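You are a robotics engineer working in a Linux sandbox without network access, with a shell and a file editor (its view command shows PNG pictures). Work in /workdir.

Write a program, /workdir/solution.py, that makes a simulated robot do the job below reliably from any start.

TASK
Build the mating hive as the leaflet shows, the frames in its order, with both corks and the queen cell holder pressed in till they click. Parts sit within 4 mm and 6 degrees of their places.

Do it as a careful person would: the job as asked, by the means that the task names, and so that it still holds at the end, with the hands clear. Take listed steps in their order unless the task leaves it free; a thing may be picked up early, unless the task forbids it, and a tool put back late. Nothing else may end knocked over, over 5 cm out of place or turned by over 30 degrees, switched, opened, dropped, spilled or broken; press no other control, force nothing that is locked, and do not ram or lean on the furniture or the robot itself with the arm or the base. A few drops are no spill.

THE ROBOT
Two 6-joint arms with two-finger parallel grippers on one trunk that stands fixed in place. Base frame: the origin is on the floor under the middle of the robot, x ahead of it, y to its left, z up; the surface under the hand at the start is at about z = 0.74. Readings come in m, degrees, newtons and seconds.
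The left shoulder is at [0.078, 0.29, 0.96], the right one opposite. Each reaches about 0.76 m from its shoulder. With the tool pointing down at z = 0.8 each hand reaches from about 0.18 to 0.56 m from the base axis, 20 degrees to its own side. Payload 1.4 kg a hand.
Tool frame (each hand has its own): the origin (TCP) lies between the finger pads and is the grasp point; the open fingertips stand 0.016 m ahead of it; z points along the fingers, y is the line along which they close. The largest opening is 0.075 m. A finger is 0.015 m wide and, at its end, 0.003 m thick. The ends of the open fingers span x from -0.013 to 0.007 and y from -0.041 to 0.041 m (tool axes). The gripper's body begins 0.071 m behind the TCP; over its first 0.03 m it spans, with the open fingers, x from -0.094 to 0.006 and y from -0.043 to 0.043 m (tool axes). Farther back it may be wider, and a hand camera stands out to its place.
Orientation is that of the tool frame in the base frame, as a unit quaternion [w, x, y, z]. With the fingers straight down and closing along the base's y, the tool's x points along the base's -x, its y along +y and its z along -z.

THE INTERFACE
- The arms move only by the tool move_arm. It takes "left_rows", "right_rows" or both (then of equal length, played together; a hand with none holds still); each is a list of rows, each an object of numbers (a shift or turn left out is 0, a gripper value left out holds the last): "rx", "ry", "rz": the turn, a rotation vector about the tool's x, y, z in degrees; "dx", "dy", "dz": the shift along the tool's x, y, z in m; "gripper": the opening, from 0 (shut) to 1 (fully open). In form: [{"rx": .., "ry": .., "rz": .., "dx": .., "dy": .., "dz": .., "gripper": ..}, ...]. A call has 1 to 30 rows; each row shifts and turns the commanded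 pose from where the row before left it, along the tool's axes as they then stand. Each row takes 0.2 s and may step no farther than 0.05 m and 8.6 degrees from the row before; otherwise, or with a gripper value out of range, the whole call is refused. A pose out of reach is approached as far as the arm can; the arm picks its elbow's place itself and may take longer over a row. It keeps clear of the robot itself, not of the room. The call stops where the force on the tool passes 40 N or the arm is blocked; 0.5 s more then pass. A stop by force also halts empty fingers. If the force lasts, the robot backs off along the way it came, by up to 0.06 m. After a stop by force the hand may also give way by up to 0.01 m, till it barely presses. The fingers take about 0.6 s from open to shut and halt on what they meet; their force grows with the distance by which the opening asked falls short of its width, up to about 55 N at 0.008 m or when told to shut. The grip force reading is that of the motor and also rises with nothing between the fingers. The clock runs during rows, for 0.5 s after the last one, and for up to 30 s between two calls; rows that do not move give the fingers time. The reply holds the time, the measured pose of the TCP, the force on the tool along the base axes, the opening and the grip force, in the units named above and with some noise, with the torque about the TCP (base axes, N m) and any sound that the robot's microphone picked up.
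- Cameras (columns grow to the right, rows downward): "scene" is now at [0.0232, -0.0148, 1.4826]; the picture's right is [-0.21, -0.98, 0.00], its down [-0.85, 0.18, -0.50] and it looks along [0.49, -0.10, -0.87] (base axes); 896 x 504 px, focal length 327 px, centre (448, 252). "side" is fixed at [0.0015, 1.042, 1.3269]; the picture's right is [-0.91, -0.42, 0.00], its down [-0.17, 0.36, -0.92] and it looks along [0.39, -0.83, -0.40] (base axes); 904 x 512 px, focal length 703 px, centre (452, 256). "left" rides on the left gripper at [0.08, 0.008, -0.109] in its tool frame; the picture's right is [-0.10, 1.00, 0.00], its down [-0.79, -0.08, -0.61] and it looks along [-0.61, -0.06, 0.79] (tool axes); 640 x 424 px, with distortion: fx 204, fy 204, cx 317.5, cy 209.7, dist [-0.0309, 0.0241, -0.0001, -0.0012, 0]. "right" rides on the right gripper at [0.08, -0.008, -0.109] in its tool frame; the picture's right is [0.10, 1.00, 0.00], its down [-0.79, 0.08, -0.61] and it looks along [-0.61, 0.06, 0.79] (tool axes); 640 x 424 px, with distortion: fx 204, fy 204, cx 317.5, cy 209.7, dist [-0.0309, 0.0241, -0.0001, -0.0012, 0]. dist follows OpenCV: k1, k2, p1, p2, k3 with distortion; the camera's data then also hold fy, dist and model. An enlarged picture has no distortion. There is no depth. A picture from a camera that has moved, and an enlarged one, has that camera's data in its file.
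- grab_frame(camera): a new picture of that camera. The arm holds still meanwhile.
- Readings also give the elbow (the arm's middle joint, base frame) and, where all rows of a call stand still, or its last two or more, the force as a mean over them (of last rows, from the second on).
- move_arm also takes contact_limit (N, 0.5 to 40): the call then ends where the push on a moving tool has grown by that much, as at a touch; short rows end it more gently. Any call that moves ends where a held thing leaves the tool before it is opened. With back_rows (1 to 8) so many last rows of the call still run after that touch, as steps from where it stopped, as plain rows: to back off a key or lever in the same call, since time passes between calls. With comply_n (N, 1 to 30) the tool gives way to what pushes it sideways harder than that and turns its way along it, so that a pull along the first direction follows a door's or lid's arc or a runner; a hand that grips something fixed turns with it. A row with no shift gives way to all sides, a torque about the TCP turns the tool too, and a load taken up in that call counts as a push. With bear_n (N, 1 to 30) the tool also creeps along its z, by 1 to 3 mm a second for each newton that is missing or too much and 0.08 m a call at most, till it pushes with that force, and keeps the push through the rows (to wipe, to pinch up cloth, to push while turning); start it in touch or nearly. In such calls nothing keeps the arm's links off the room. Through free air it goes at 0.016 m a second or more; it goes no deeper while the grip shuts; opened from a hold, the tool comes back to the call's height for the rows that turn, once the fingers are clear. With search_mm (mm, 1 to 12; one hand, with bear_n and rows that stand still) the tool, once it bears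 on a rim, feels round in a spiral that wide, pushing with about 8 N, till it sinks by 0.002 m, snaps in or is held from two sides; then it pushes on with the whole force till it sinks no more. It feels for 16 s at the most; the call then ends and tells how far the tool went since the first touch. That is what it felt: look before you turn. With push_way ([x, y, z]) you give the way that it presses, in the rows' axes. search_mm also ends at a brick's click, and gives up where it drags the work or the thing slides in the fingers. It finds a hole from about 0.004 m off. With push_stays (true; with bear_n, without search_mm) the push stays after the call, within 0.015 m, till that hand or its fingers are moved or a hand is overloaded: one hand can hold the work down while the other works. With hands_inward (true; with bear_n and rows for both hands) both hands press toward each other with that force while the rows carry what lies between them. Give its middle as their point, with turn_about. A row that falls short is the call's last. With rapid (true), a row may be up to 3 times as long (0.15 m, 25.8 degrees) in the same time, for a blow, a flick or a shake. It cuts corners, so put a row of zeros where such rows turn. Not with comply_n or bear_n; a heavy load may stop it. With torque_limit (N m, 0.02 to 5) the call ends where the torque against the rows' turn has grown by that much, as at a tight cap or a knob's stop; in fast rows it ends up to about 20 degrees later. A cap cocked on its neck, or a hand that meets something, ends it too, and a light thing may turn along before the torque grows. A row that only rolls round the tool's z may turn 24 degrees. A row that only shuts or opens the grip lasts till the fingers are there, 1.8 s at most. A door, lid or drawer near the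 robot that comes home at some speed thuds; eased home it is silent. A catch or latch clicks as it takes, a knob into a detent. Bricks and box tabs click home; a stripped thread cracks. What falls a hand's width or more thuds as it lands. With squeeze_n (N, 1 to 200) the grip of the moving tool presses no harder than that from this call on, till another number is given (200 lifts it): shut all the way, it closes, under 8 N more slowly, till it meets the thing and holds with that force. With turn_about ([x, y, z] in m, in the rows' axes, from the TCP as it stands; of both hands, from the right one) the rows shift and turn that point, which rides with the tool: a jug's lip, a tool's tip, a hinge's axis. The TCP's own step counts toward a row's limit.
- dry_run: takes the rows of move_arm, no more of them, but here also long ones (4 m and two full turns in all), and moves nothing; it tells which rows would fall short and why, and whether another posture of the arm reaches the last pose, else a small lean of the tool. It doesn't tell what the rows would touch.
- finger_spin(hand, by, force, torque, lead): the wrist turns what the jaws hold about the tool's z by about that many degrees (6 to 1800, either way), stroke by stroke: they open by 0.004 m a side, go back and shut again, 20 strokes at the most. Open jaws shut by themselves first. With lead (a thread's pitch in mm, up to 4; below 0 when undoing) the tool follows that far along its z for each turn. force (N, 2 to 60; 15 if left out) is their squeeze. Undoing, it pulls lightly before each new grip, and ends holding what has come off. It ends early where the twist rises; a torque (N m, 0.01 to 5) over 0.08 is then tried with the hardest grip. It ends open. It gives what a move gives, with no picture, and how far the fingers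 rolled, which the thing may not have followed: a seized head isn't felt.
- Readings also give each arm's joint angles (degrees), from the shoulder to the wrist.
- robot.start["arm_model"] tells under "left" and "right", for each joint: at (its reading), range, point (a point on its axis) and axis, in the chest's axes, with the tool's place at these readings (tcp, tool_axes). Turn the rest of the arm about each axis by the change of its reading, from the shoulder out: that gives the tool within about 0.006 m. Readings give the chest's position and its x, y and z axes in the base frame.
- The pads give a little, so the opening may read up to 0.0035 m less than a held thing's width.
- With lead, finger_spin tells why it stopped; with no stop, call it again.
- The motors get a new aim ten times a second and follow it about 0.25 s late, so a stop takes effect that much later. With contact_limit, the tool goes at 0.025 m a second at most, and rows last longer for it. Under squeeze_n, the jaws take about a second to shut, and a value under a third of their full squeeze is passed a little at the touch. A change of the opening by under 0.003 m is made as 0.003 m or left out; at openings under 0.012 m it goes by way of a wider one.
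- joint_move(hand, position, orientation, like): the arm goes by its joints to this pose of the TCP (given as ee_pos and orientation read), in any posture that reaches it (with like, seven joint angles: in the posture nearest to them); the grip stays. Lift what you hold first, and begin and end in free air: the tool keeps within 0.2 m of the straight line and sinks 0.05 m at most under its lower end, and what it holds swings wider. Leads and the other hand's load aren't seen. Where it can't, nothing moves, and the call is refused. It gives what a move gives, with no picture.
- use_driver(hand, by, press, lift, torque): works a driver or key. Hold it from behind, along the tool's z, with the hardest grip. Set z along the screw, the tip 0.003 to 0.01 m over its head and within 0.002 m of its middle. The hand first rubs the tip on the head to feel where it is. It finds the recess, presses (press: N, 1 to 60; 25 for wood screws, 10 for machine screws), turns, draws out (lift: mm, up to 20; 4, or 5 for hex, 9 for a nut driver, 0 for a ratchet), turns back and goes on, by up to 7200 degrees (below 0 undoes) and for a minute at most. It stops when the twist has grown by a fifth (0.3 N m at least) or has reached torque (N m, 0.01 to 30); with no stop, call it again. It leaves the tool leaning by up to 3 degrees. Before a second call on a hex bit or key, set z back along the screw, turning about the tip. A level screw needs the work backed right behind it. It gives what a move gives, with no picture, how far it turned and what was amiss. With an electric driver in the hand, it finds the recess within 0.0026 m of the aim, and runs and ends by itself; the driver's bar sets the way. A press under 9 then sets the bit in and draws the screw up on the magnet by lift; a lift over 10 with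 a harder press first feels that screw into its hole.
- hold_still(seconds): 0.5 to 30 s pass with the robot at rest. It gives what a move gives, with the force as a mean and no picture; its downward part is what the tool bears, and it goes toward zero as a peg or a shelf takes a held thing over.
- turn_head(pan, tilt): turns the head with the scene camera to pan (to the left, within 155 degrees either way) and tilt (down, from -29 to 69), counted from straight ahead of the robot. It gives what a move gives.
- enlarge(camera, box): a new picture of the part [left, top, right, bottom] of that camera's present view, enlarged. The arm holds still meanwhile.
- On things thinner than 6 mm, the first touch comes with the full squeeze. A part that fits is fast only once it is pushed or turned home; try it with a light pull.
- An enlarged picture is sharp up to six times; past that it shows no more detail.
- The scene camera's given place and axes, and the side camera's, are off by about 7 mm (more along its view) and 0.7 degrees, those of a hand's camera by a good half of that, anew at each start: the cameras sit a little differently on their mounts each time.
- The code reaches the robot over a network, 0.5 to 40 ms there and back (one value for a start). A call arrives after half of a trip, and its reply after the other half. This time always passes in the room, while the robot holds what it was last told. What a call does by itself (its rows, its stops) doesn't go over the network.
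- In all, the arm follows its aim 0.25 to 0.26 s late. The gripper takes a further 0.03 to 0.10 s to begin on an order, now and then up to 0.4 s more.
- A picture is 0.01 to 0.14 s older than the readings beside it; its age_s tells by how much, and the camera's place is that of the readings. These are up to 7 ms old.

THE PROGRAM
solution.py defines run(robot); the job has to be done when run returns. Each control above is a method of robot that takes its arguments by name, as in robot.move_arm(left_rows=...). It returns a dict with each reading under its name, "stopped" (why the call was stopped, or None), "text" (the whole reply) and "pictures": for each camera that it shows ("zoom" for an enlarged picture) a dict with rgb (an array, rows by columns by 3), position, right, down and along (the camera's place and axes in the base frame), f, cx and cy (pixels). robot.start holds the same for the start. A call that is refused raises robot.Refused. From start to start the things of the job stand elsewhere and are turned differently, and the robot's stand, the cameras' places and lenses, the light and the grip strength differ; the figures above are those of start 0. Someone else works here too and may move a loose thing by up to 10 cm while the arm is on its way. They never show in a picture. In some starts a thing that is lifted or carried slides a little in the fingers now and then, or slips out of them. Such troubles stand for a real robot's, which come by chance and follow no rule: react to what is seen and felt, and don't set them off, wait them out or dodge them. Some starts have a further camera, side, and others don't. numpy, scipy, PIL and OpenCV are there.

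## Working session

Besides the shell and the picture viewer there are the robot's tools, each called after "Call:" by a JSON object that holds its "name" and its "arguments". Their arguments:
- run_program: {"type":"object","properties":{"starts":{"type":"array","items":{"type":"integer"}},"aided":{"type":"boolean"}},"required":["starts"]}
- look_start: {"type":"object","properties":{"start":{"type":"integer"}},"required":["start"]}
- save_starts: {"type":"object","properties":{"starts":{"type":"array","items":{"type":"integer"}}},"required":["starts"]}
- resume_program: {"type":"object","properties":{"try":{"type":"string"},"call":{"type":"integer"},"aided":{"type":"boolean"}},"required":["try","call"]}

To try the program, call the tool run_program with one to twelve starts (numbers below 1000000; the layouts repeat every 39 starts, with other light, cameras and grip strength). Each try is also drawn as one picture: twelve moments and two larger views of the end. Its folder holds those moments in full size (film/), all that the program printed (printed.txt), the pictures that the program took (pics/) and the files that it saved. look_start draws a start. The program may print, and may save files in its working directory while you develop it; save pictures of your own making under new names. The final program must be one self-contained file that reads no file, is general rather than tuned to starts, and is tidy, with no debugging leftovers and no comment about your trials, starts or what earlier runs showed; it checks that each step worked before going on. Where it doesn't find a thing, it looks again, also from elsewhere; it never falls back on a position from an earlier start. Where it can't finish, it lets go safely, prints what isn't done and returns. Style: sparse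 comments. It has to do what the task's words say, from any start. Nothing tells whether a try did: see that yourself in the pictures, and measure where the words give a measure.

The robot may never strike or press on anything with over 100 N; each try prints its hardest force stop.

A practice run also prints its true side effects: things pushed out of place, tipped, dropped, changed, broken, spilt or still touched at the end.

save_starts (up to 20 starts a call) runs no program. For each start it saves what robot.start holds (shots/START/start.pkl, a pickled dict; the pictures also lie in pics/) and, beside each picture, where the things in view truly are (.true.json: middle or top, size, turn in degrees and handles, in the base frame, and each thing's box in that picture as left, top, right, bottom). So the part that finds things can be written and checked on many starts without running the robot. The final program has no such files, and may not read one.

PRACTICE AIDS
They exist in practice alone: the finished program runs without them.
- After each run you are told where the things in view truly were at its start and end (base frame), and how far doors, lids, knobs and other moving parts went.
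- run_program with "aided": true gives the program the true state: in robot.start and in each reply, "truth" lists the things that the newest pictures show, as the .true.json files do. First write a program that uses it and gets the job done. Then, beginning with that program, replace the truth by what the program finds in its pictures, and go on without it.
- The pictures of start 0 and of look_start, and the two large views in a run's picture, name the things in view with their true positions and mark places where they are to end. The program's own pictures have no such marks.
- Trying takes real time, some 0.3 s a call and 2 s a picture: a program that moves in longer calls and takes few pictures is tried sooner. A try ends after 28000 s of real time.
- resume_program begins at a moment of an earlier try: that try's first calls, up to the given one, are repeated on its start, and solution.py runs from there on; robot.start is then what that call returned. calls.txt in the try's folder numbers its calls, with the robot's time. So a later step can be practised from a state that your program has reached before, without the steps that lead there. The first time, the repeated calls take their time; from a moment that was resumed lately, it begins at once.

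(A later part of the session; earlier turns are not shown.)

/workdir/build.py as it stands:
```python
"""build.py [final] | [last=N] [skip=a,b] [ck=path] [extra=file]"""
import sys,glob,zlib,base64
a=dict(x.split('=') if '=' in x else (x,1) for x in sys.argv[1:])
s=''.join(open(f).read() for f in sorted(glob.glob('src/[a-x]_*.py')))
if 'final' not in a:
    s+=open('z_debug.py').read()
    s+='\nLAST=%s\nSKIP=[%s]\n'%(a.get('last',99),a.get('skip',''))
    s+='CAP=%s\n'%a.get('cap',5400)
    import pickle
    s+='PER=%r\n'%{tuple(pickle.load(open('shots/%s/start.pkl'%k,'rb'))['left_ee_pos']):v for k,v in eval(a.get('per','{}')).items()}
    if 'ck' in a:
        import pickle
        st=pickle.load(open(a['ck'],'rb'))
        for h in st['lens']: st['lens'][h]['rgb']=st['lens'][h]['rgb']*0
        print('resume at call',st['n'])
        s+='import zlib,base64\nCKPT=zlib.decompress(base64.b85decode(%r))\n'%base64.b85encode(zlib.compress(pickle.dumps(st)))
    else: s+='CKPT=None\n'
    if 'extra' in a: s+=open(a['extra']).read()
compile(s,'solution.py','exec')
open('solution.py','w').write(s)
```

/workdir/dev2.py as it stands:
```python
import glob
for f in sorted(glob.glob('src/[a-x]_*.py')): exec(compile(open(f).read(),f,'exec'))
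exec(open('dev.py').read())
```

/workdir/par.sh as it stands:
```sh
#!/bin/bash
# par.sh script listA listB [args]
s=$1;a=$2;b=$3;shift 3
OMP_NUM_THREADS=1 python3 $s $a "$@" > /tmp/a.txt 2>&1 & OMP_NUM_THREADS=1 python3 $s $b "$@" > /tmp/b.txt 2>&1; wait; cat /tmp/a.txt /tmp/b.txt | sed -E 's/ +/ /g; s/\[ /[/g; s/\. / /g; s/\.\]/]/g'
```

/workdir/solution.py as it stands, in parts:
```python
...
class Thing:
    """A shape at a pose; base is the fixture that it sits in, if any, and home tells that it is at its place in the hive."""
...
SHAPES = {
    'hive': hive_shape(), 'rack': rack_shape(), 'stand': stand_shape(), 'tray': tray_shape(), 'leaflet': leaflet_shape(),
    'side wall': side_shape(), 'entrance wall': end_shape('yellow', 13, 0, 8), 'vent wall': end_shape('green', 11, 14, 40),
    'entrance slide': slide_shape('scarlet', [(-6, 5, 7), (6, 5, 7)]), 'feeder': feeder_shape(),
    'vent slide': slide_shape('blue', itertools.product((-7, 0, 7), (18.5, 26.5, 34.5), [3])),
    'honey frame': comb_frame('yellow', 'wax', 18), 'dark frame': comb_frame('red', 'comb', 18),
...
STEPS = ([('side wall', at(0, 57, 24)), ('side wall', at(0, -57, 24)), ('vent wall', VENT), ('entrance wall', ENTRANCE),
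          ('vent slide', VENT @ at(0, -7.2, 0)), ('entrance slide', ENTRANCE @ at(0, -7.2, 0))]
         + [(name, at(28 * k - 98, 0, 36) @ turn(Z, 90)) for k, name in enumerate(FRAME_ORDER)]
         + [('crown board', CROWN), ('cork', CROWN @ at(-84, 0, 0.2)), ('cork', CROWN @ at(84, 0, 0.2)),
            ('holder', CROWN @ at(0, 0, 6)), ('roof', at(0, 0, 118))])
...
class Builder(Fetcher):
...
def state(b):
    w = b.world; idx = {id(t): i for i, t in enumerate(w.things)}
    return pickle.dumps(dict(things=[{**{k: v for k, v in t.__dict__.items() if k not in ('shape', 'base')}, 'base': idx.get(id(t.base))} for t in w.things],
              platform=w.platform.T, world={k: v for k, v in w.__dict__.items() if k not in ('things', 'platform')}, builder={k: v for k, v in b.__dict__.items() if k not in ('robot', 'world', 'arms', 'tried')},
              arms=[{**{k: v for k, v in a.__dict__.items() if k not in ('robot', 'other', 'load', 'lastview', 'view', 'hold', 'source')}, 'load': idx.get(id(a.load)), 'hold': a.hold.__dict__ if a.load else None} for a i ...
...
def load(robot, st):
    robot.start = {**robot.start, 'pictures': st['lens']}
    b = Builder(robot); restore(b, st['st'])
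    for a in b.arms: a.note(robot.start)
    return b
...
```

```bash
cd /workdir; cat z_debug.py; cat t_dry.py; cat lg.sh
```

```text
# ======== dev only
import pickle, time, os, sys, traceback
from PIL import Image
np.set_printoptions(precision=1, suppress=True, linewidth=200)
LOG = open('log.txt', 'w'); T00 = time.time()
class Spy:
    def __init__(s, robot): s.r = robot; s.n = 0; s.start = robot.start; s.Refused = robot.Refused; s.last = robot.start
    def __getattr__(s, k):
        def f(**kw):
            if time.time() - T00 > CAP: raise TimeoutError
            s.n += 1
            try: r = getattr(s.r, k)(**kw)
            except s.Refused as e: log('SNAG REFUSED', k, str(e)[:200]); raise
            if 'clock' in r and k not in ('enlarge', 'grab_frame'): s.last = r
            if r.get('truth'): s.truth = r['truth']
            if r.get('stopped'): log('STOPPED', r['stopped'])
            t = r.get('text', '')
            if 'bear_n' in kw: log('BEAR', {k: v for k, v in kw.items() if 'rows' not in k}, [ln[:400] for ln in t.split('\n') if not ln.startswith(('left_', 'right_', 'chest', 'head', 'clock'))])
            else:
                for ln in t.split('\n'):
                    if any(w in ln.lower() for w in ('sound', 'click', 'thud', 'heard', 'short', 'crack')): log('TEXT', ln[:200])
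            return r
        return f
def log(*a): print('%4d' % SPY.n, *a, file=LOG, flush=True)
def draw(v, things, hiders=(), most=1500):
    im = v.rgb.copy()
    e = Edges(v, things, hiders, 4, most)
    if len(e.uv):
        f, s = e.match(np.zeros(len(e.uv)), 2)
        for (u, w), ok in zip(np.round(e.uv).astype(int), (np.abs(f) < 1.6) & (s > 0.15)):
            im[w:w + 2, u:u + 2] = (0, 255, 255) if ok else (255, 0, 255)
    return im
def d6(A, B):
    D = inv(A) @ B
    return np.r_[D[:3, 3] * 1e3, np.degrees(rotvec(D))]
def w6(A, B): return np.r_[(B - A)[:3, 3] * 1e3, np.degrees(rotvec(B @ inv(A)))]
def wrap(cls, name, before=None, after=None):
    f = getattr(cls, name)
    def g(*a, **k):
        try: c = before(*a, **k) if before else None
        except Exception as e: log('DEBUGERR', name, repr(e)); c = None
        r = f(*a, **k)
        try:
            if after: after(c, r, *a, **k)
        except Exception as e: log('DEBUGERR', name, repr(e))
        return r
    setattr(cls, name, g)
def _pic(c, r, arm, *a, **k): arm.lastview = r
wrap(Arm, 'picture', after=_pic)
TN = {'feeder': 'frame feeder', 'dark frame': 'dark comb frame', 'wax frame': 'wax sheet frame', 'dummy': 'dummy board', 'roof': 'hive roof'}
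def truth_line(b, ts):
    out = ''
    tr = SPY.truth['things'] if isinstance(SPY.truth, dict) else SPY.truth
    for t in ts:
        if t is None: continue
        c = [(np.linalg.norm(np.array(e['centre']) - t.centre), e) for e in tr if 'centre' in e and TN.get(t.name, t.name) == e.get('name')]
        if c:
            d, e = min(c, key=lambda x: x[0]); out += ' T:%s%s' % (t.name[:4], ((t.centre - e['centre']) * 1e3).round())
    return out
def _b(b, arm, pts, target=None, *a, **k): return arm.T, arm.G, target and target.T, time.process_time(), state(b), (arm.hand, pts, target and b.world.things.index(target), a, k)
def _a(c, r, b, arm, pts, target=None, *a, **k):
    sh = r; held = r.get(arm.load, (0, 0))
    s = 'look %s f%d arm%s m%.2f' % (arm.hand[0], arm.lastview.f, w6(c[0], arm.T), merit_of(sh) if sh else -1)
    if target is not None: s += ' | %s %.2f/%d %s' % (target.name, *sh.get(target, (0, 0)), w6(c[2], target.T))
    if arm.load is not None and arm.bias: s += ' bias%+.0f' % arm.bias
    if arm.load is not None: s += ' | held %.2f/%d %s' % (*held, d6(c[1], arm.G))
    if getattr(SPY.__dict__.get('truth'), '__len__', None): s += truth_line(b, [arm.load, target])
    bad = ['%s %.2f/%d' % (t.name, *v) for t, v in sh.items() if v[0] < 0.3 and v[1] >= 40 and t is not target and t is not arm.load]
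    log(s, *(['BAD'] + bad if bad else []), '%.1fs' % (time.process_time() - c[3]))
    pickle.dump(dict(st=c[4], args=c[5], after=state(b), pic={**arm.lastview.pic, 'rgb': cv2.imencode('.png', arm.lastview.rgb, [cv2.IMWRITE_PNG_COMPRESSION, 1])[1]}), open('l%04d.pkl' % SPY.n, 'wb'))
wrap(Builder, 'look', _b, _a)
wrap(View, '__init__', after=lambda c, r, v, pic: setattr(v, 'pic', {k: pic[k] for k in ('f', 'cx', 'cy', 'position', 'along', 'down')}))
def _g(c, r, arm, T, *a, **k): log('  glide', arm.hand[0], 'err', w6(T, arm.T), 'F', arm.force)
wrap(Arm, 'glide', after=_g)
wrap(Arm, 'grip', after=lambda c, r, arm, *w: log('  grip', arm.hand[0], np.array(w) * 1e3, '->%.1f' % (arm.width * 1e3)))
wrap(Builder, 'go', lambda *a: time.process_time(), lambda c, r, b, arm, q, *a: log('  go', arm.hand[0], q.round(0), 'qerr', arm.q - q, 'sag', arm.sag, '%.1fs' % (time.process_time() - c)))
wrap(Arm, 'bear', lambda arm, *a, **k: arm.T, lambda c, r, arm, *a, **k: log('  bear moved', w6(c, arm.T), 'F', arm.force, 'tool z', arm.T[:3, 2], 'w %.1f' % (arm.width * 1e3)))
def note(name):
    wrap(Builder, name, lambda b, *a: log('NOTE', name, *[getattr(x, 'name', getattr(x, 'hand', '')) for x in a], *[x.centre * 1e3 for x in a if isinstance(x, Thing)], *[x for x in a if isinstance(x, list) and len(x) < 3]))
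for _n in ('fetch', 'set_aside', 'shove', 'scan', 'press', 'put_aside', 'hand_over', 'set_down', 'finish', 'prepare'): note(_n)
wrap(Slider, 'best', after=lambda c, p, sl, *a: log('NOTE slide', p.kind, p.cost, p.chain and p.chain.hand, p.S is not None and w6(sl.thing.T, p.S)))
def _cf(b, arm, part, place): log('  before confirm', w6(place(), part.T)); return place
wrap(Builder, 'confirm', _cf)
def _se(c, r, w, view, *a, **k):
    log('NOTE search', [(t.name, t.centre * 1e3, t.T[2, :3], t.sure) for t in w.things if t not in c], 'missing', w.missing())
    Image.fromarray(draw(view, w.known(), most=400)).save('s%04d.jpg' % SPY.n, quality=85)
wrap(World, 'search', lambda w, *a, **k: list(w.things), _se)
def _p(c, p, pl, starts):
    if np.isfinite(p.cost):
        G = p.hold.G; log('PLAN', pl.name, p.chain.hand, p.kind, '%.1f' % p.cost, carry(G, [0, 0, .008]) * 1e3, 'xyz'[np.abs(G[:3, 1]).argmax()], 'z', G[:3, 2], 'S', p.S[:3, 3] * 1e3, '%.1fs' % (time.process_time() - c))
    else: log('PLAN', pl.name, 'NONE', [len(h) for h in starts.values()])
wrap(Planner, 'plan', lambda *a: time.process_time(), _p)
wrap(Builder, 'insert', after=lambda c, r, b, arm, *a: log('INSERTED', 'clicked' * arm.clicked))
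wrap(Arm, 'find_fingers', lambda arm: arm.eye, lambda c, r, arm: log('fingers', r, d6(c, arm.eye)))
def _rv(c, r, w, view):
    log('REVIEW missing', w.missing(), [(t.name, t.centre * 1e3) for t in w.known() if t not in c or gap(c[t], t.T)[0] > 0.002])
    Image.fromarray(draw(view, w.known(), most=400)).save('r%04d.jpg' % SPY.n, quality=85)
wrap(World, 'review', lambda w, v: {t: t.T for t in w.known()}, _rv)
wrap(Builder, 'recover', lambda b: log('RECOVER'))
def _sn(s, *a):
    Exception.__init__(s, *a); log('SNAG', *a, [f.name for f in traceback.extract_stack() if f.name not in ('g', '_sn', 'persist')][-5:])
Snag.__init__ = _sn
def state(b):
    w = b.world; idx = {id(t): i for i, t in enumerate(w.things)}
    return pickle.dumps(dict(things=[{**{k: v for k, v in t.__dict__.items() if k not in ('shape', 'base')}, 'base': idx.get(id(t.base))} for t in w.things],
              platform=w.platform.T, world={k: v for k, v in w.__dict__.items() if k not in ('things', 'platform')}, builder={k: v for k, v in b.__dict__.items() if k not in ('robot', 'world', 'arms', 'tried', 'attempt', 'homes')},
              arms=[{**{k: v for k, v in a.__dict__.items() if k not in ('robot', 'other', 'load', 'lastview', 'view', 'hold', 'source')}, 'load': idx.get(id(a.load)), 'hold': a.hold.__dict__ if a.load else None} for a in b.arms]))
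def save(b, tag):
    try: pickle.dump(dict(st=state(b), lens={h: {**b.robot.start['pictures'][h]} for h in HANDS}, n=SPY.n, tag=tag), open('ck_%s.pkl' % tag, 'wb'))
    except Exception as e: log('DEBUGERR save', repr(e))
def restore(b, st):
    st = pickle.loads(st); w = b.world; w.things = []
    for d in st['things']:
        t = Thing(d['name'], SHAPES[d['name']]); t.__dict__.update(d); w.things.append(t)
    for t in w.things: t.base = None if t.base is None else w.things[t.base]
    w.platform.T = st.get('platform', np.eye(4)); w.__dict__.update(st['world']); b.__dict__.update(st['builder'])
    for a, d in zip(b.arms, st['arms']):
        a.__dict__.update(d)
        if a.load is not None: a.load = w.things[a.load]; a.hold = Holds(**a.hold)
def load(robot, st):
    robot.start = {**robot.start, 'pictures': st['lens']}
    b = Builder(robot); restore(b, st['st'])
    for a in b.arms: a.note(robot.start)
    return b
def run(robot):
    global SPY
    skip = SKIP + PER.get(tuple(robot.start['left_ee_pos']), [])
    SPY = robot = Spy(robot)
    try:
        if CKPT:
            st = pickle.loads(CKPT); SPY.n = st['n']; b = load(robot, st); first = int(st['tag'])
        else:
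            b = Builder(robot); b.begin(); first = -1; log('platform', w6(np.eye(4), b.world.platform.T), [a.shift * 1e3 for a in b.arms])
        if first < 0:
            save(b, '-1')
            try: b.persist(b.prepare)
            except Snag as e: log('SKIPPED prepare', e)
        for k, (name, local) in enumerate(STEPS):
            if k < first or k > LAST or k in skip: continue
            save(b, '%02d' % k); log('STEP', k, name, 'real %.0fs clock %.0f' % (time.time() - T00, SPY.last['clock']))
            try: b.persist(b.step, name, local)
            except Snag as e:
                if any(a.load for a in b.arms) or 'wall' in name or 'crown' in name: raise
                log('SKIPPED', name, e); print('SKIPPED', name)
        save(b, '%02d' % (LAST + 1))
        b.persist(b.put_back)
    except Exception as e:
        log('FAILED', traceback.format_exc()[-900:]); save(b, 'fail'); print('FAILED', repr(e)[:200])
    if time.time() - T00 < CAP: b.finish()
    log('END real %.0fs' % (time.time() - T00), [(t.name, t.centre * 1e3) for t in b.world.known() if t.name in ('hive', 'roof')])
"""t_dry.py starts [first last] : kinematic run of the executor on saved worlds"""
exec(open('t_plan.py').read().split("if __name__")[0])
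import traceback
class R:
    start=pickle.load(open('shots/3/start.pkl','rb')); Refused=KeyboardInterrupt
ST={'calls':0,'pics':0}
def play(self,qs,extra=(STILL,),**o):
    ST['calls']+=(len(qs)+len(extra)+29)//30
    if len(qs): self.aim=self.q=bent(qs[-1])
    for e in extra:
        if 'gripper' in e: self.width=max(e['gripper']*0.075,getattr(self,'expect',0) if e['gripper']==0 and self.opening or self.load is not None else 0)
    if o: self.aim=self.q=self.solve(shifted(self.T,-0.01*Z))[0][0]
    self.update(); self.clicked|=bool(o)
Arm.play=play
def look(self,arm,pts,target=None,*a,**k):
    ST['pics']+=1
    return {t:(1,100) for t in self.world.things}
Hands.look=look
def overview(self,*a):
    for a in self.arms: self.park(a)
Hands.overview=overview; World.review=lambda *a:None
def scan(self,names):
    for t in self.world.things: t.sure=True
Builder.scan=scan
_co=Builder.close_on
def close_on(self,arm,part,hold,*a,**k):
    arm.expect=hold.width; return _co(self,arm,part,hold,*a,**k)
Builder.close_on=close_on
Handler.see_part=lambda s,a,p,*k:setattr(p,"sure",True)
_pl=Planner.plan;OUT=[]
def plan(self,*a,**k):
    global name
    name=self.name; p=_pl(self,*a,**k)
    if 'easy' not in [f.name for f in traceback.extract_stack()]: OUT.append(desc(p))
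    return p
Planner.plan=plan
_fe=Builder.fetch
def fetch(self,part,p):
    OUT.append('FETCH %s %s->%s %s h%.1f'%(part.name,(part.centre[:2]*1e3).round(),(p.S[:2,3]*1e3).round(),desc(p),p.hold.cost)); return _fe(self,part,p)
Builder.fetch=fetch
_be=Slider.best
def best(s,*a):
    p=_be(s,*a);OUT.append(str(p.kind));return p
Slider.best=best
_sh=Builder.shove
def shove(self,t,h,g,*a):
    T=t.T;r=_sh(self,t,h,g,*a)
    OUT.append('SHOVE %s %s %s %+.0fdeg %.1f>%.1f'%(t.name,(T[:2,3]*1e3).round(),((t.T-T)[:2,3]*1e3).round(),np.degrees(rotvec(t.T@inv(T))[2]),h(T[None])[0],h(t.T[None])[0]) if r else 'noshove %s'%t.name);return r
Builder.shove=shove
_ro=route;RT=[]
def route(*a):
    t=time.time();r=_ro(*a);RT.append((time.time()-t,len(r)));return r
def mk(s):
    b=Builder(R); b.world=mkworld(s)
    for a in b.arms: a.q=a.aim=PARKED; a.update()
    return b
if __name__=='__main__':
  for s in map(int,sys.argv[1].split(',')):
    b=mk(s);hive=b.world["hive"];print('== start',s,hive.T[:2,3].round(3))
    for k,(nm,P) in [(-1,('prepare',None))]+list(enumerate(STEPS)):
        t0=time.time();OUT.clear();ST.update(calls=0,pics=0);err=''
        if k>=0 and not [t for t in b.world.things if t.name==nm and not t.home]: continue
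        try:
            if len(sys.argv)>2 and k>=0 and not int(sys.argv[2])<=k<=int(sys.argv[3]): raise KeyError
            b.step(nm,P) if k>=0 else b.prepare()
        except (Snag,KeyError) as e:
            err='FAIL %s @%s'%(e,[f.name for f in traceback.extract_tb(e.__traceback__)][2:]) if isinstance(e,Snag) else None
            part=k>=0 and (next((a.load for a in b.arms if a.load),None) or [t for t in b.world.things if t.name==nm and not t.home][0])
            for a in b.arms: a.load=None; a.q=a.aim=PARKED; a.update()
            if part: part.T=hive.T@P;part.base=hive;part.home=True
        if k==18 and "m" in os.environ: print(__import__("resource").getrusage(0).ru_maxrss>>10,"MB")
        if err or err=='' and ('v' in os.environ or any(o[:5] in('FETCH','SHOVE') for o in OUT)): print('%-14s'%nm,' > '.join(OUT),ST['calls'],ST['pics'],'%.0fs'%(time.time()-t0),err,flush=True)
#!/bin/bash
# lg.sh run [from to] : summary, or details between call numbers
if [ -z "$2" ]; then grep -E 'STEP|SNAG|DEBUGERR|REVIEW|INSERTED|STOPPED|TEXT|SKIPPED|END|NOTE|BEAR|FAILED|Error' runs/$1/log.txt | sed -E 's/np.float64//g; s/([0-9]\.[0-9]{4})[0-9]+/\1/g; s/array//g' | cut -c1-${W:-170}
else awk -v a=$2 -v b=$3 '$1>=a && $1<=b' runs/$1/log.txt | sed -E 's/ +/ /g; s/\[ /[/g; s/ \]/]/g; s/-0\. /0 /g; s/-0\.\]/0]/g; s/\. / /g; s/ [0-9.]+s$//' | cut -c1-${W:-170}; fi
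```

```bash
cd /workdir; time ./par.sh t_dry.py 25,26,27 29,30,31 | cut -c1-260; cat > /tmp/tp.py <<'E'
exec(open('/workdir/t_dry.py').read().split("if __name__=='__main__'")[0].replace("exec(open('t_plan.py')","exec(open('/workdir/t_plan.py')"))
E
head -30 t_plan.py
```

```text
== start 25 [0.49 -0.23]
== start 26 [0.44 -0.19]
prepare FETCH entrance slide [194 -106]->[276 -334] R(1,3,56)x set down 11.5 h4.4 > FETCH holder [565 -130]->[348 -405] R(4,0,7)y set down 15.1 h0.8 28 2 8s 
== start 27 [0.48 -0.15]
prepare FETCH cork [584 -259]->[303 -201] R(1,0,18)x set down 11.9 h4.5 > FETCH cork [586 -119]->[288 -246] R(0,0,14)y set down 8.3 h0.6 27 2 10s 
== start 29 [0.55 -0.08]
== start 30 [0.54 -0.19]
prepare FETCH vent slide [418 -162]->[422 -181] R(-1,-3,12)x set down 5.9 h3.0 > FETCH cork [668 -202]->[352 -368] R(-2,1,17)y set down 10.6 h2.0 > FETCH holder [430 -305]->[420 -339] R(4,0,10)y set down 16.0 h1.7 41 3 12s 
== start 31 [0.59 -0.09]
prepare FETCH holder [478 -236]->[388 -337] R(5,3,10)y set down 16.8 h3.2 > drag > SHOVE hive [595 -92] [-42 0] +1deg 59.4>1.9 > None > noshove hive > FETCH vent slide [463 -51]->[391 -55] L(10,0,12)y set down 1.0 h0.9 43 2 23s 
roof NONE > NONE > push > SHOVE roof [677 -515] [-122 23] -6deg 64.3>6.0 > R(0,0,62)y place 3.1 tilt3 t30 r10 29 6 6s 
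exec(open('dev2.py').read())
WS={int(f[3:-4]):pickle.load(open(f,'rb')) for f in glob.glob('ws/*.pkl')}
def mkworld(s):
    w=World();w.things=[Thing(n,SHAPES[n],T) for n,T,b,sure in WS[s]]
    for t,(n,T,b,sure) in zip(w.things,WS[s]): t.base=w[b] if b else None
    w.table=np.load('ws/%d.npy'%s);w.platform.T=pickle.load(open('ws/%d.plat'%s,'rb'))
    if s==18: w['holder'].T=pose((0.181,-0.14,TABLE_Z))@turn(Z,float(os.environ.get('yaw',45)))@lying(SHAPES['holder'],(1,0,.2))
    return w
def gs(h):
    G=h.G;p=carry(G,[0,0,0.008])*1e3
    return '(%d,%d,%d)%s'%(*np.round(p),'xyz'[np.abs(G[:3,1]).argmax()])
def desc(p):
    if not np.isfinite(p.cost): return 'NONE'
    T=p.S@p.hold.G
    return '%s%s %s %.1f'%(p.chain.hand[0].upper(),gs(p.hold),p.kind,p.cost)+(' tilt%.0f t%d r%d'%(np.degrees(np.arccos(min(1,p.S[2,2]))),np.degrees(np.arccos(min(1,-T[2,2]))),p.chain.solve(pose(way_in(name)[-1])@T)[1][0]) if p.kind=='place' else '')
if __name__=='__main__':
  for s in map(int,sys.argv[1].split(',')):
    w=mkworld(s);chains=[Chain(h) for h in HANDS];hive=w['hive'];print('== start',s,hive.T[:2,3])
    for name,P in STEPS:
        t0=time.time();cands=[t for t in w.things if t.name==name and t.base is not hive]
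        if not cands: continue
        part=cands[0]
        if len(sys.argv)<3 or any(k in name for k in sys.argv[2].split(',')):
          pl=Planner(chains,w.room([part]),name,alike(name,hive.T@P),way_in(name),w.top())
          st=pl.picks(part.T,way_out(part));out=[]
          for _ in range(4):
            p=pl.plan(st);out.append(desc(p))
            if p.kind=='hand over': st={p.taker:Holds([p.take.G],[p.take.width],[p.take.opening],[0])}
            elif p.kind=='set down': st=pl.picks(p.S,[0.03*Z])
            else: break
real	1m41.926s
user	3m7.271s
sys	0m1.593s
```

```bash
cd /workdir; python3 build.py cap=5600; cat > t_st.py <<'E'
src=open('solution.py').read()
import os; os.chdir('/tmp'); exec(src); os.chdir('/workdir')
class R:
    start=pickle.load(open('shots/3/start.pkl','rb')); Refused=KeyboardInterrupt
b=Builder(R)
WS=pickle.load(open('ws/21.pkl','rb'))
w=b.world
w.things=[Thing(n,SHAPES[n],T) for n,T,b_,sure in WS]
w.due=STEPS[0]; b.attempt=(b.arms[0],'x',np.eye(4)); b.homes={w.things[0]:np.eye(4)}
b.arms[0].mishaps['a'].append(np.eye(4))
print(len(state(b)))
E
python3 t_st.py
```

```text
12556
```

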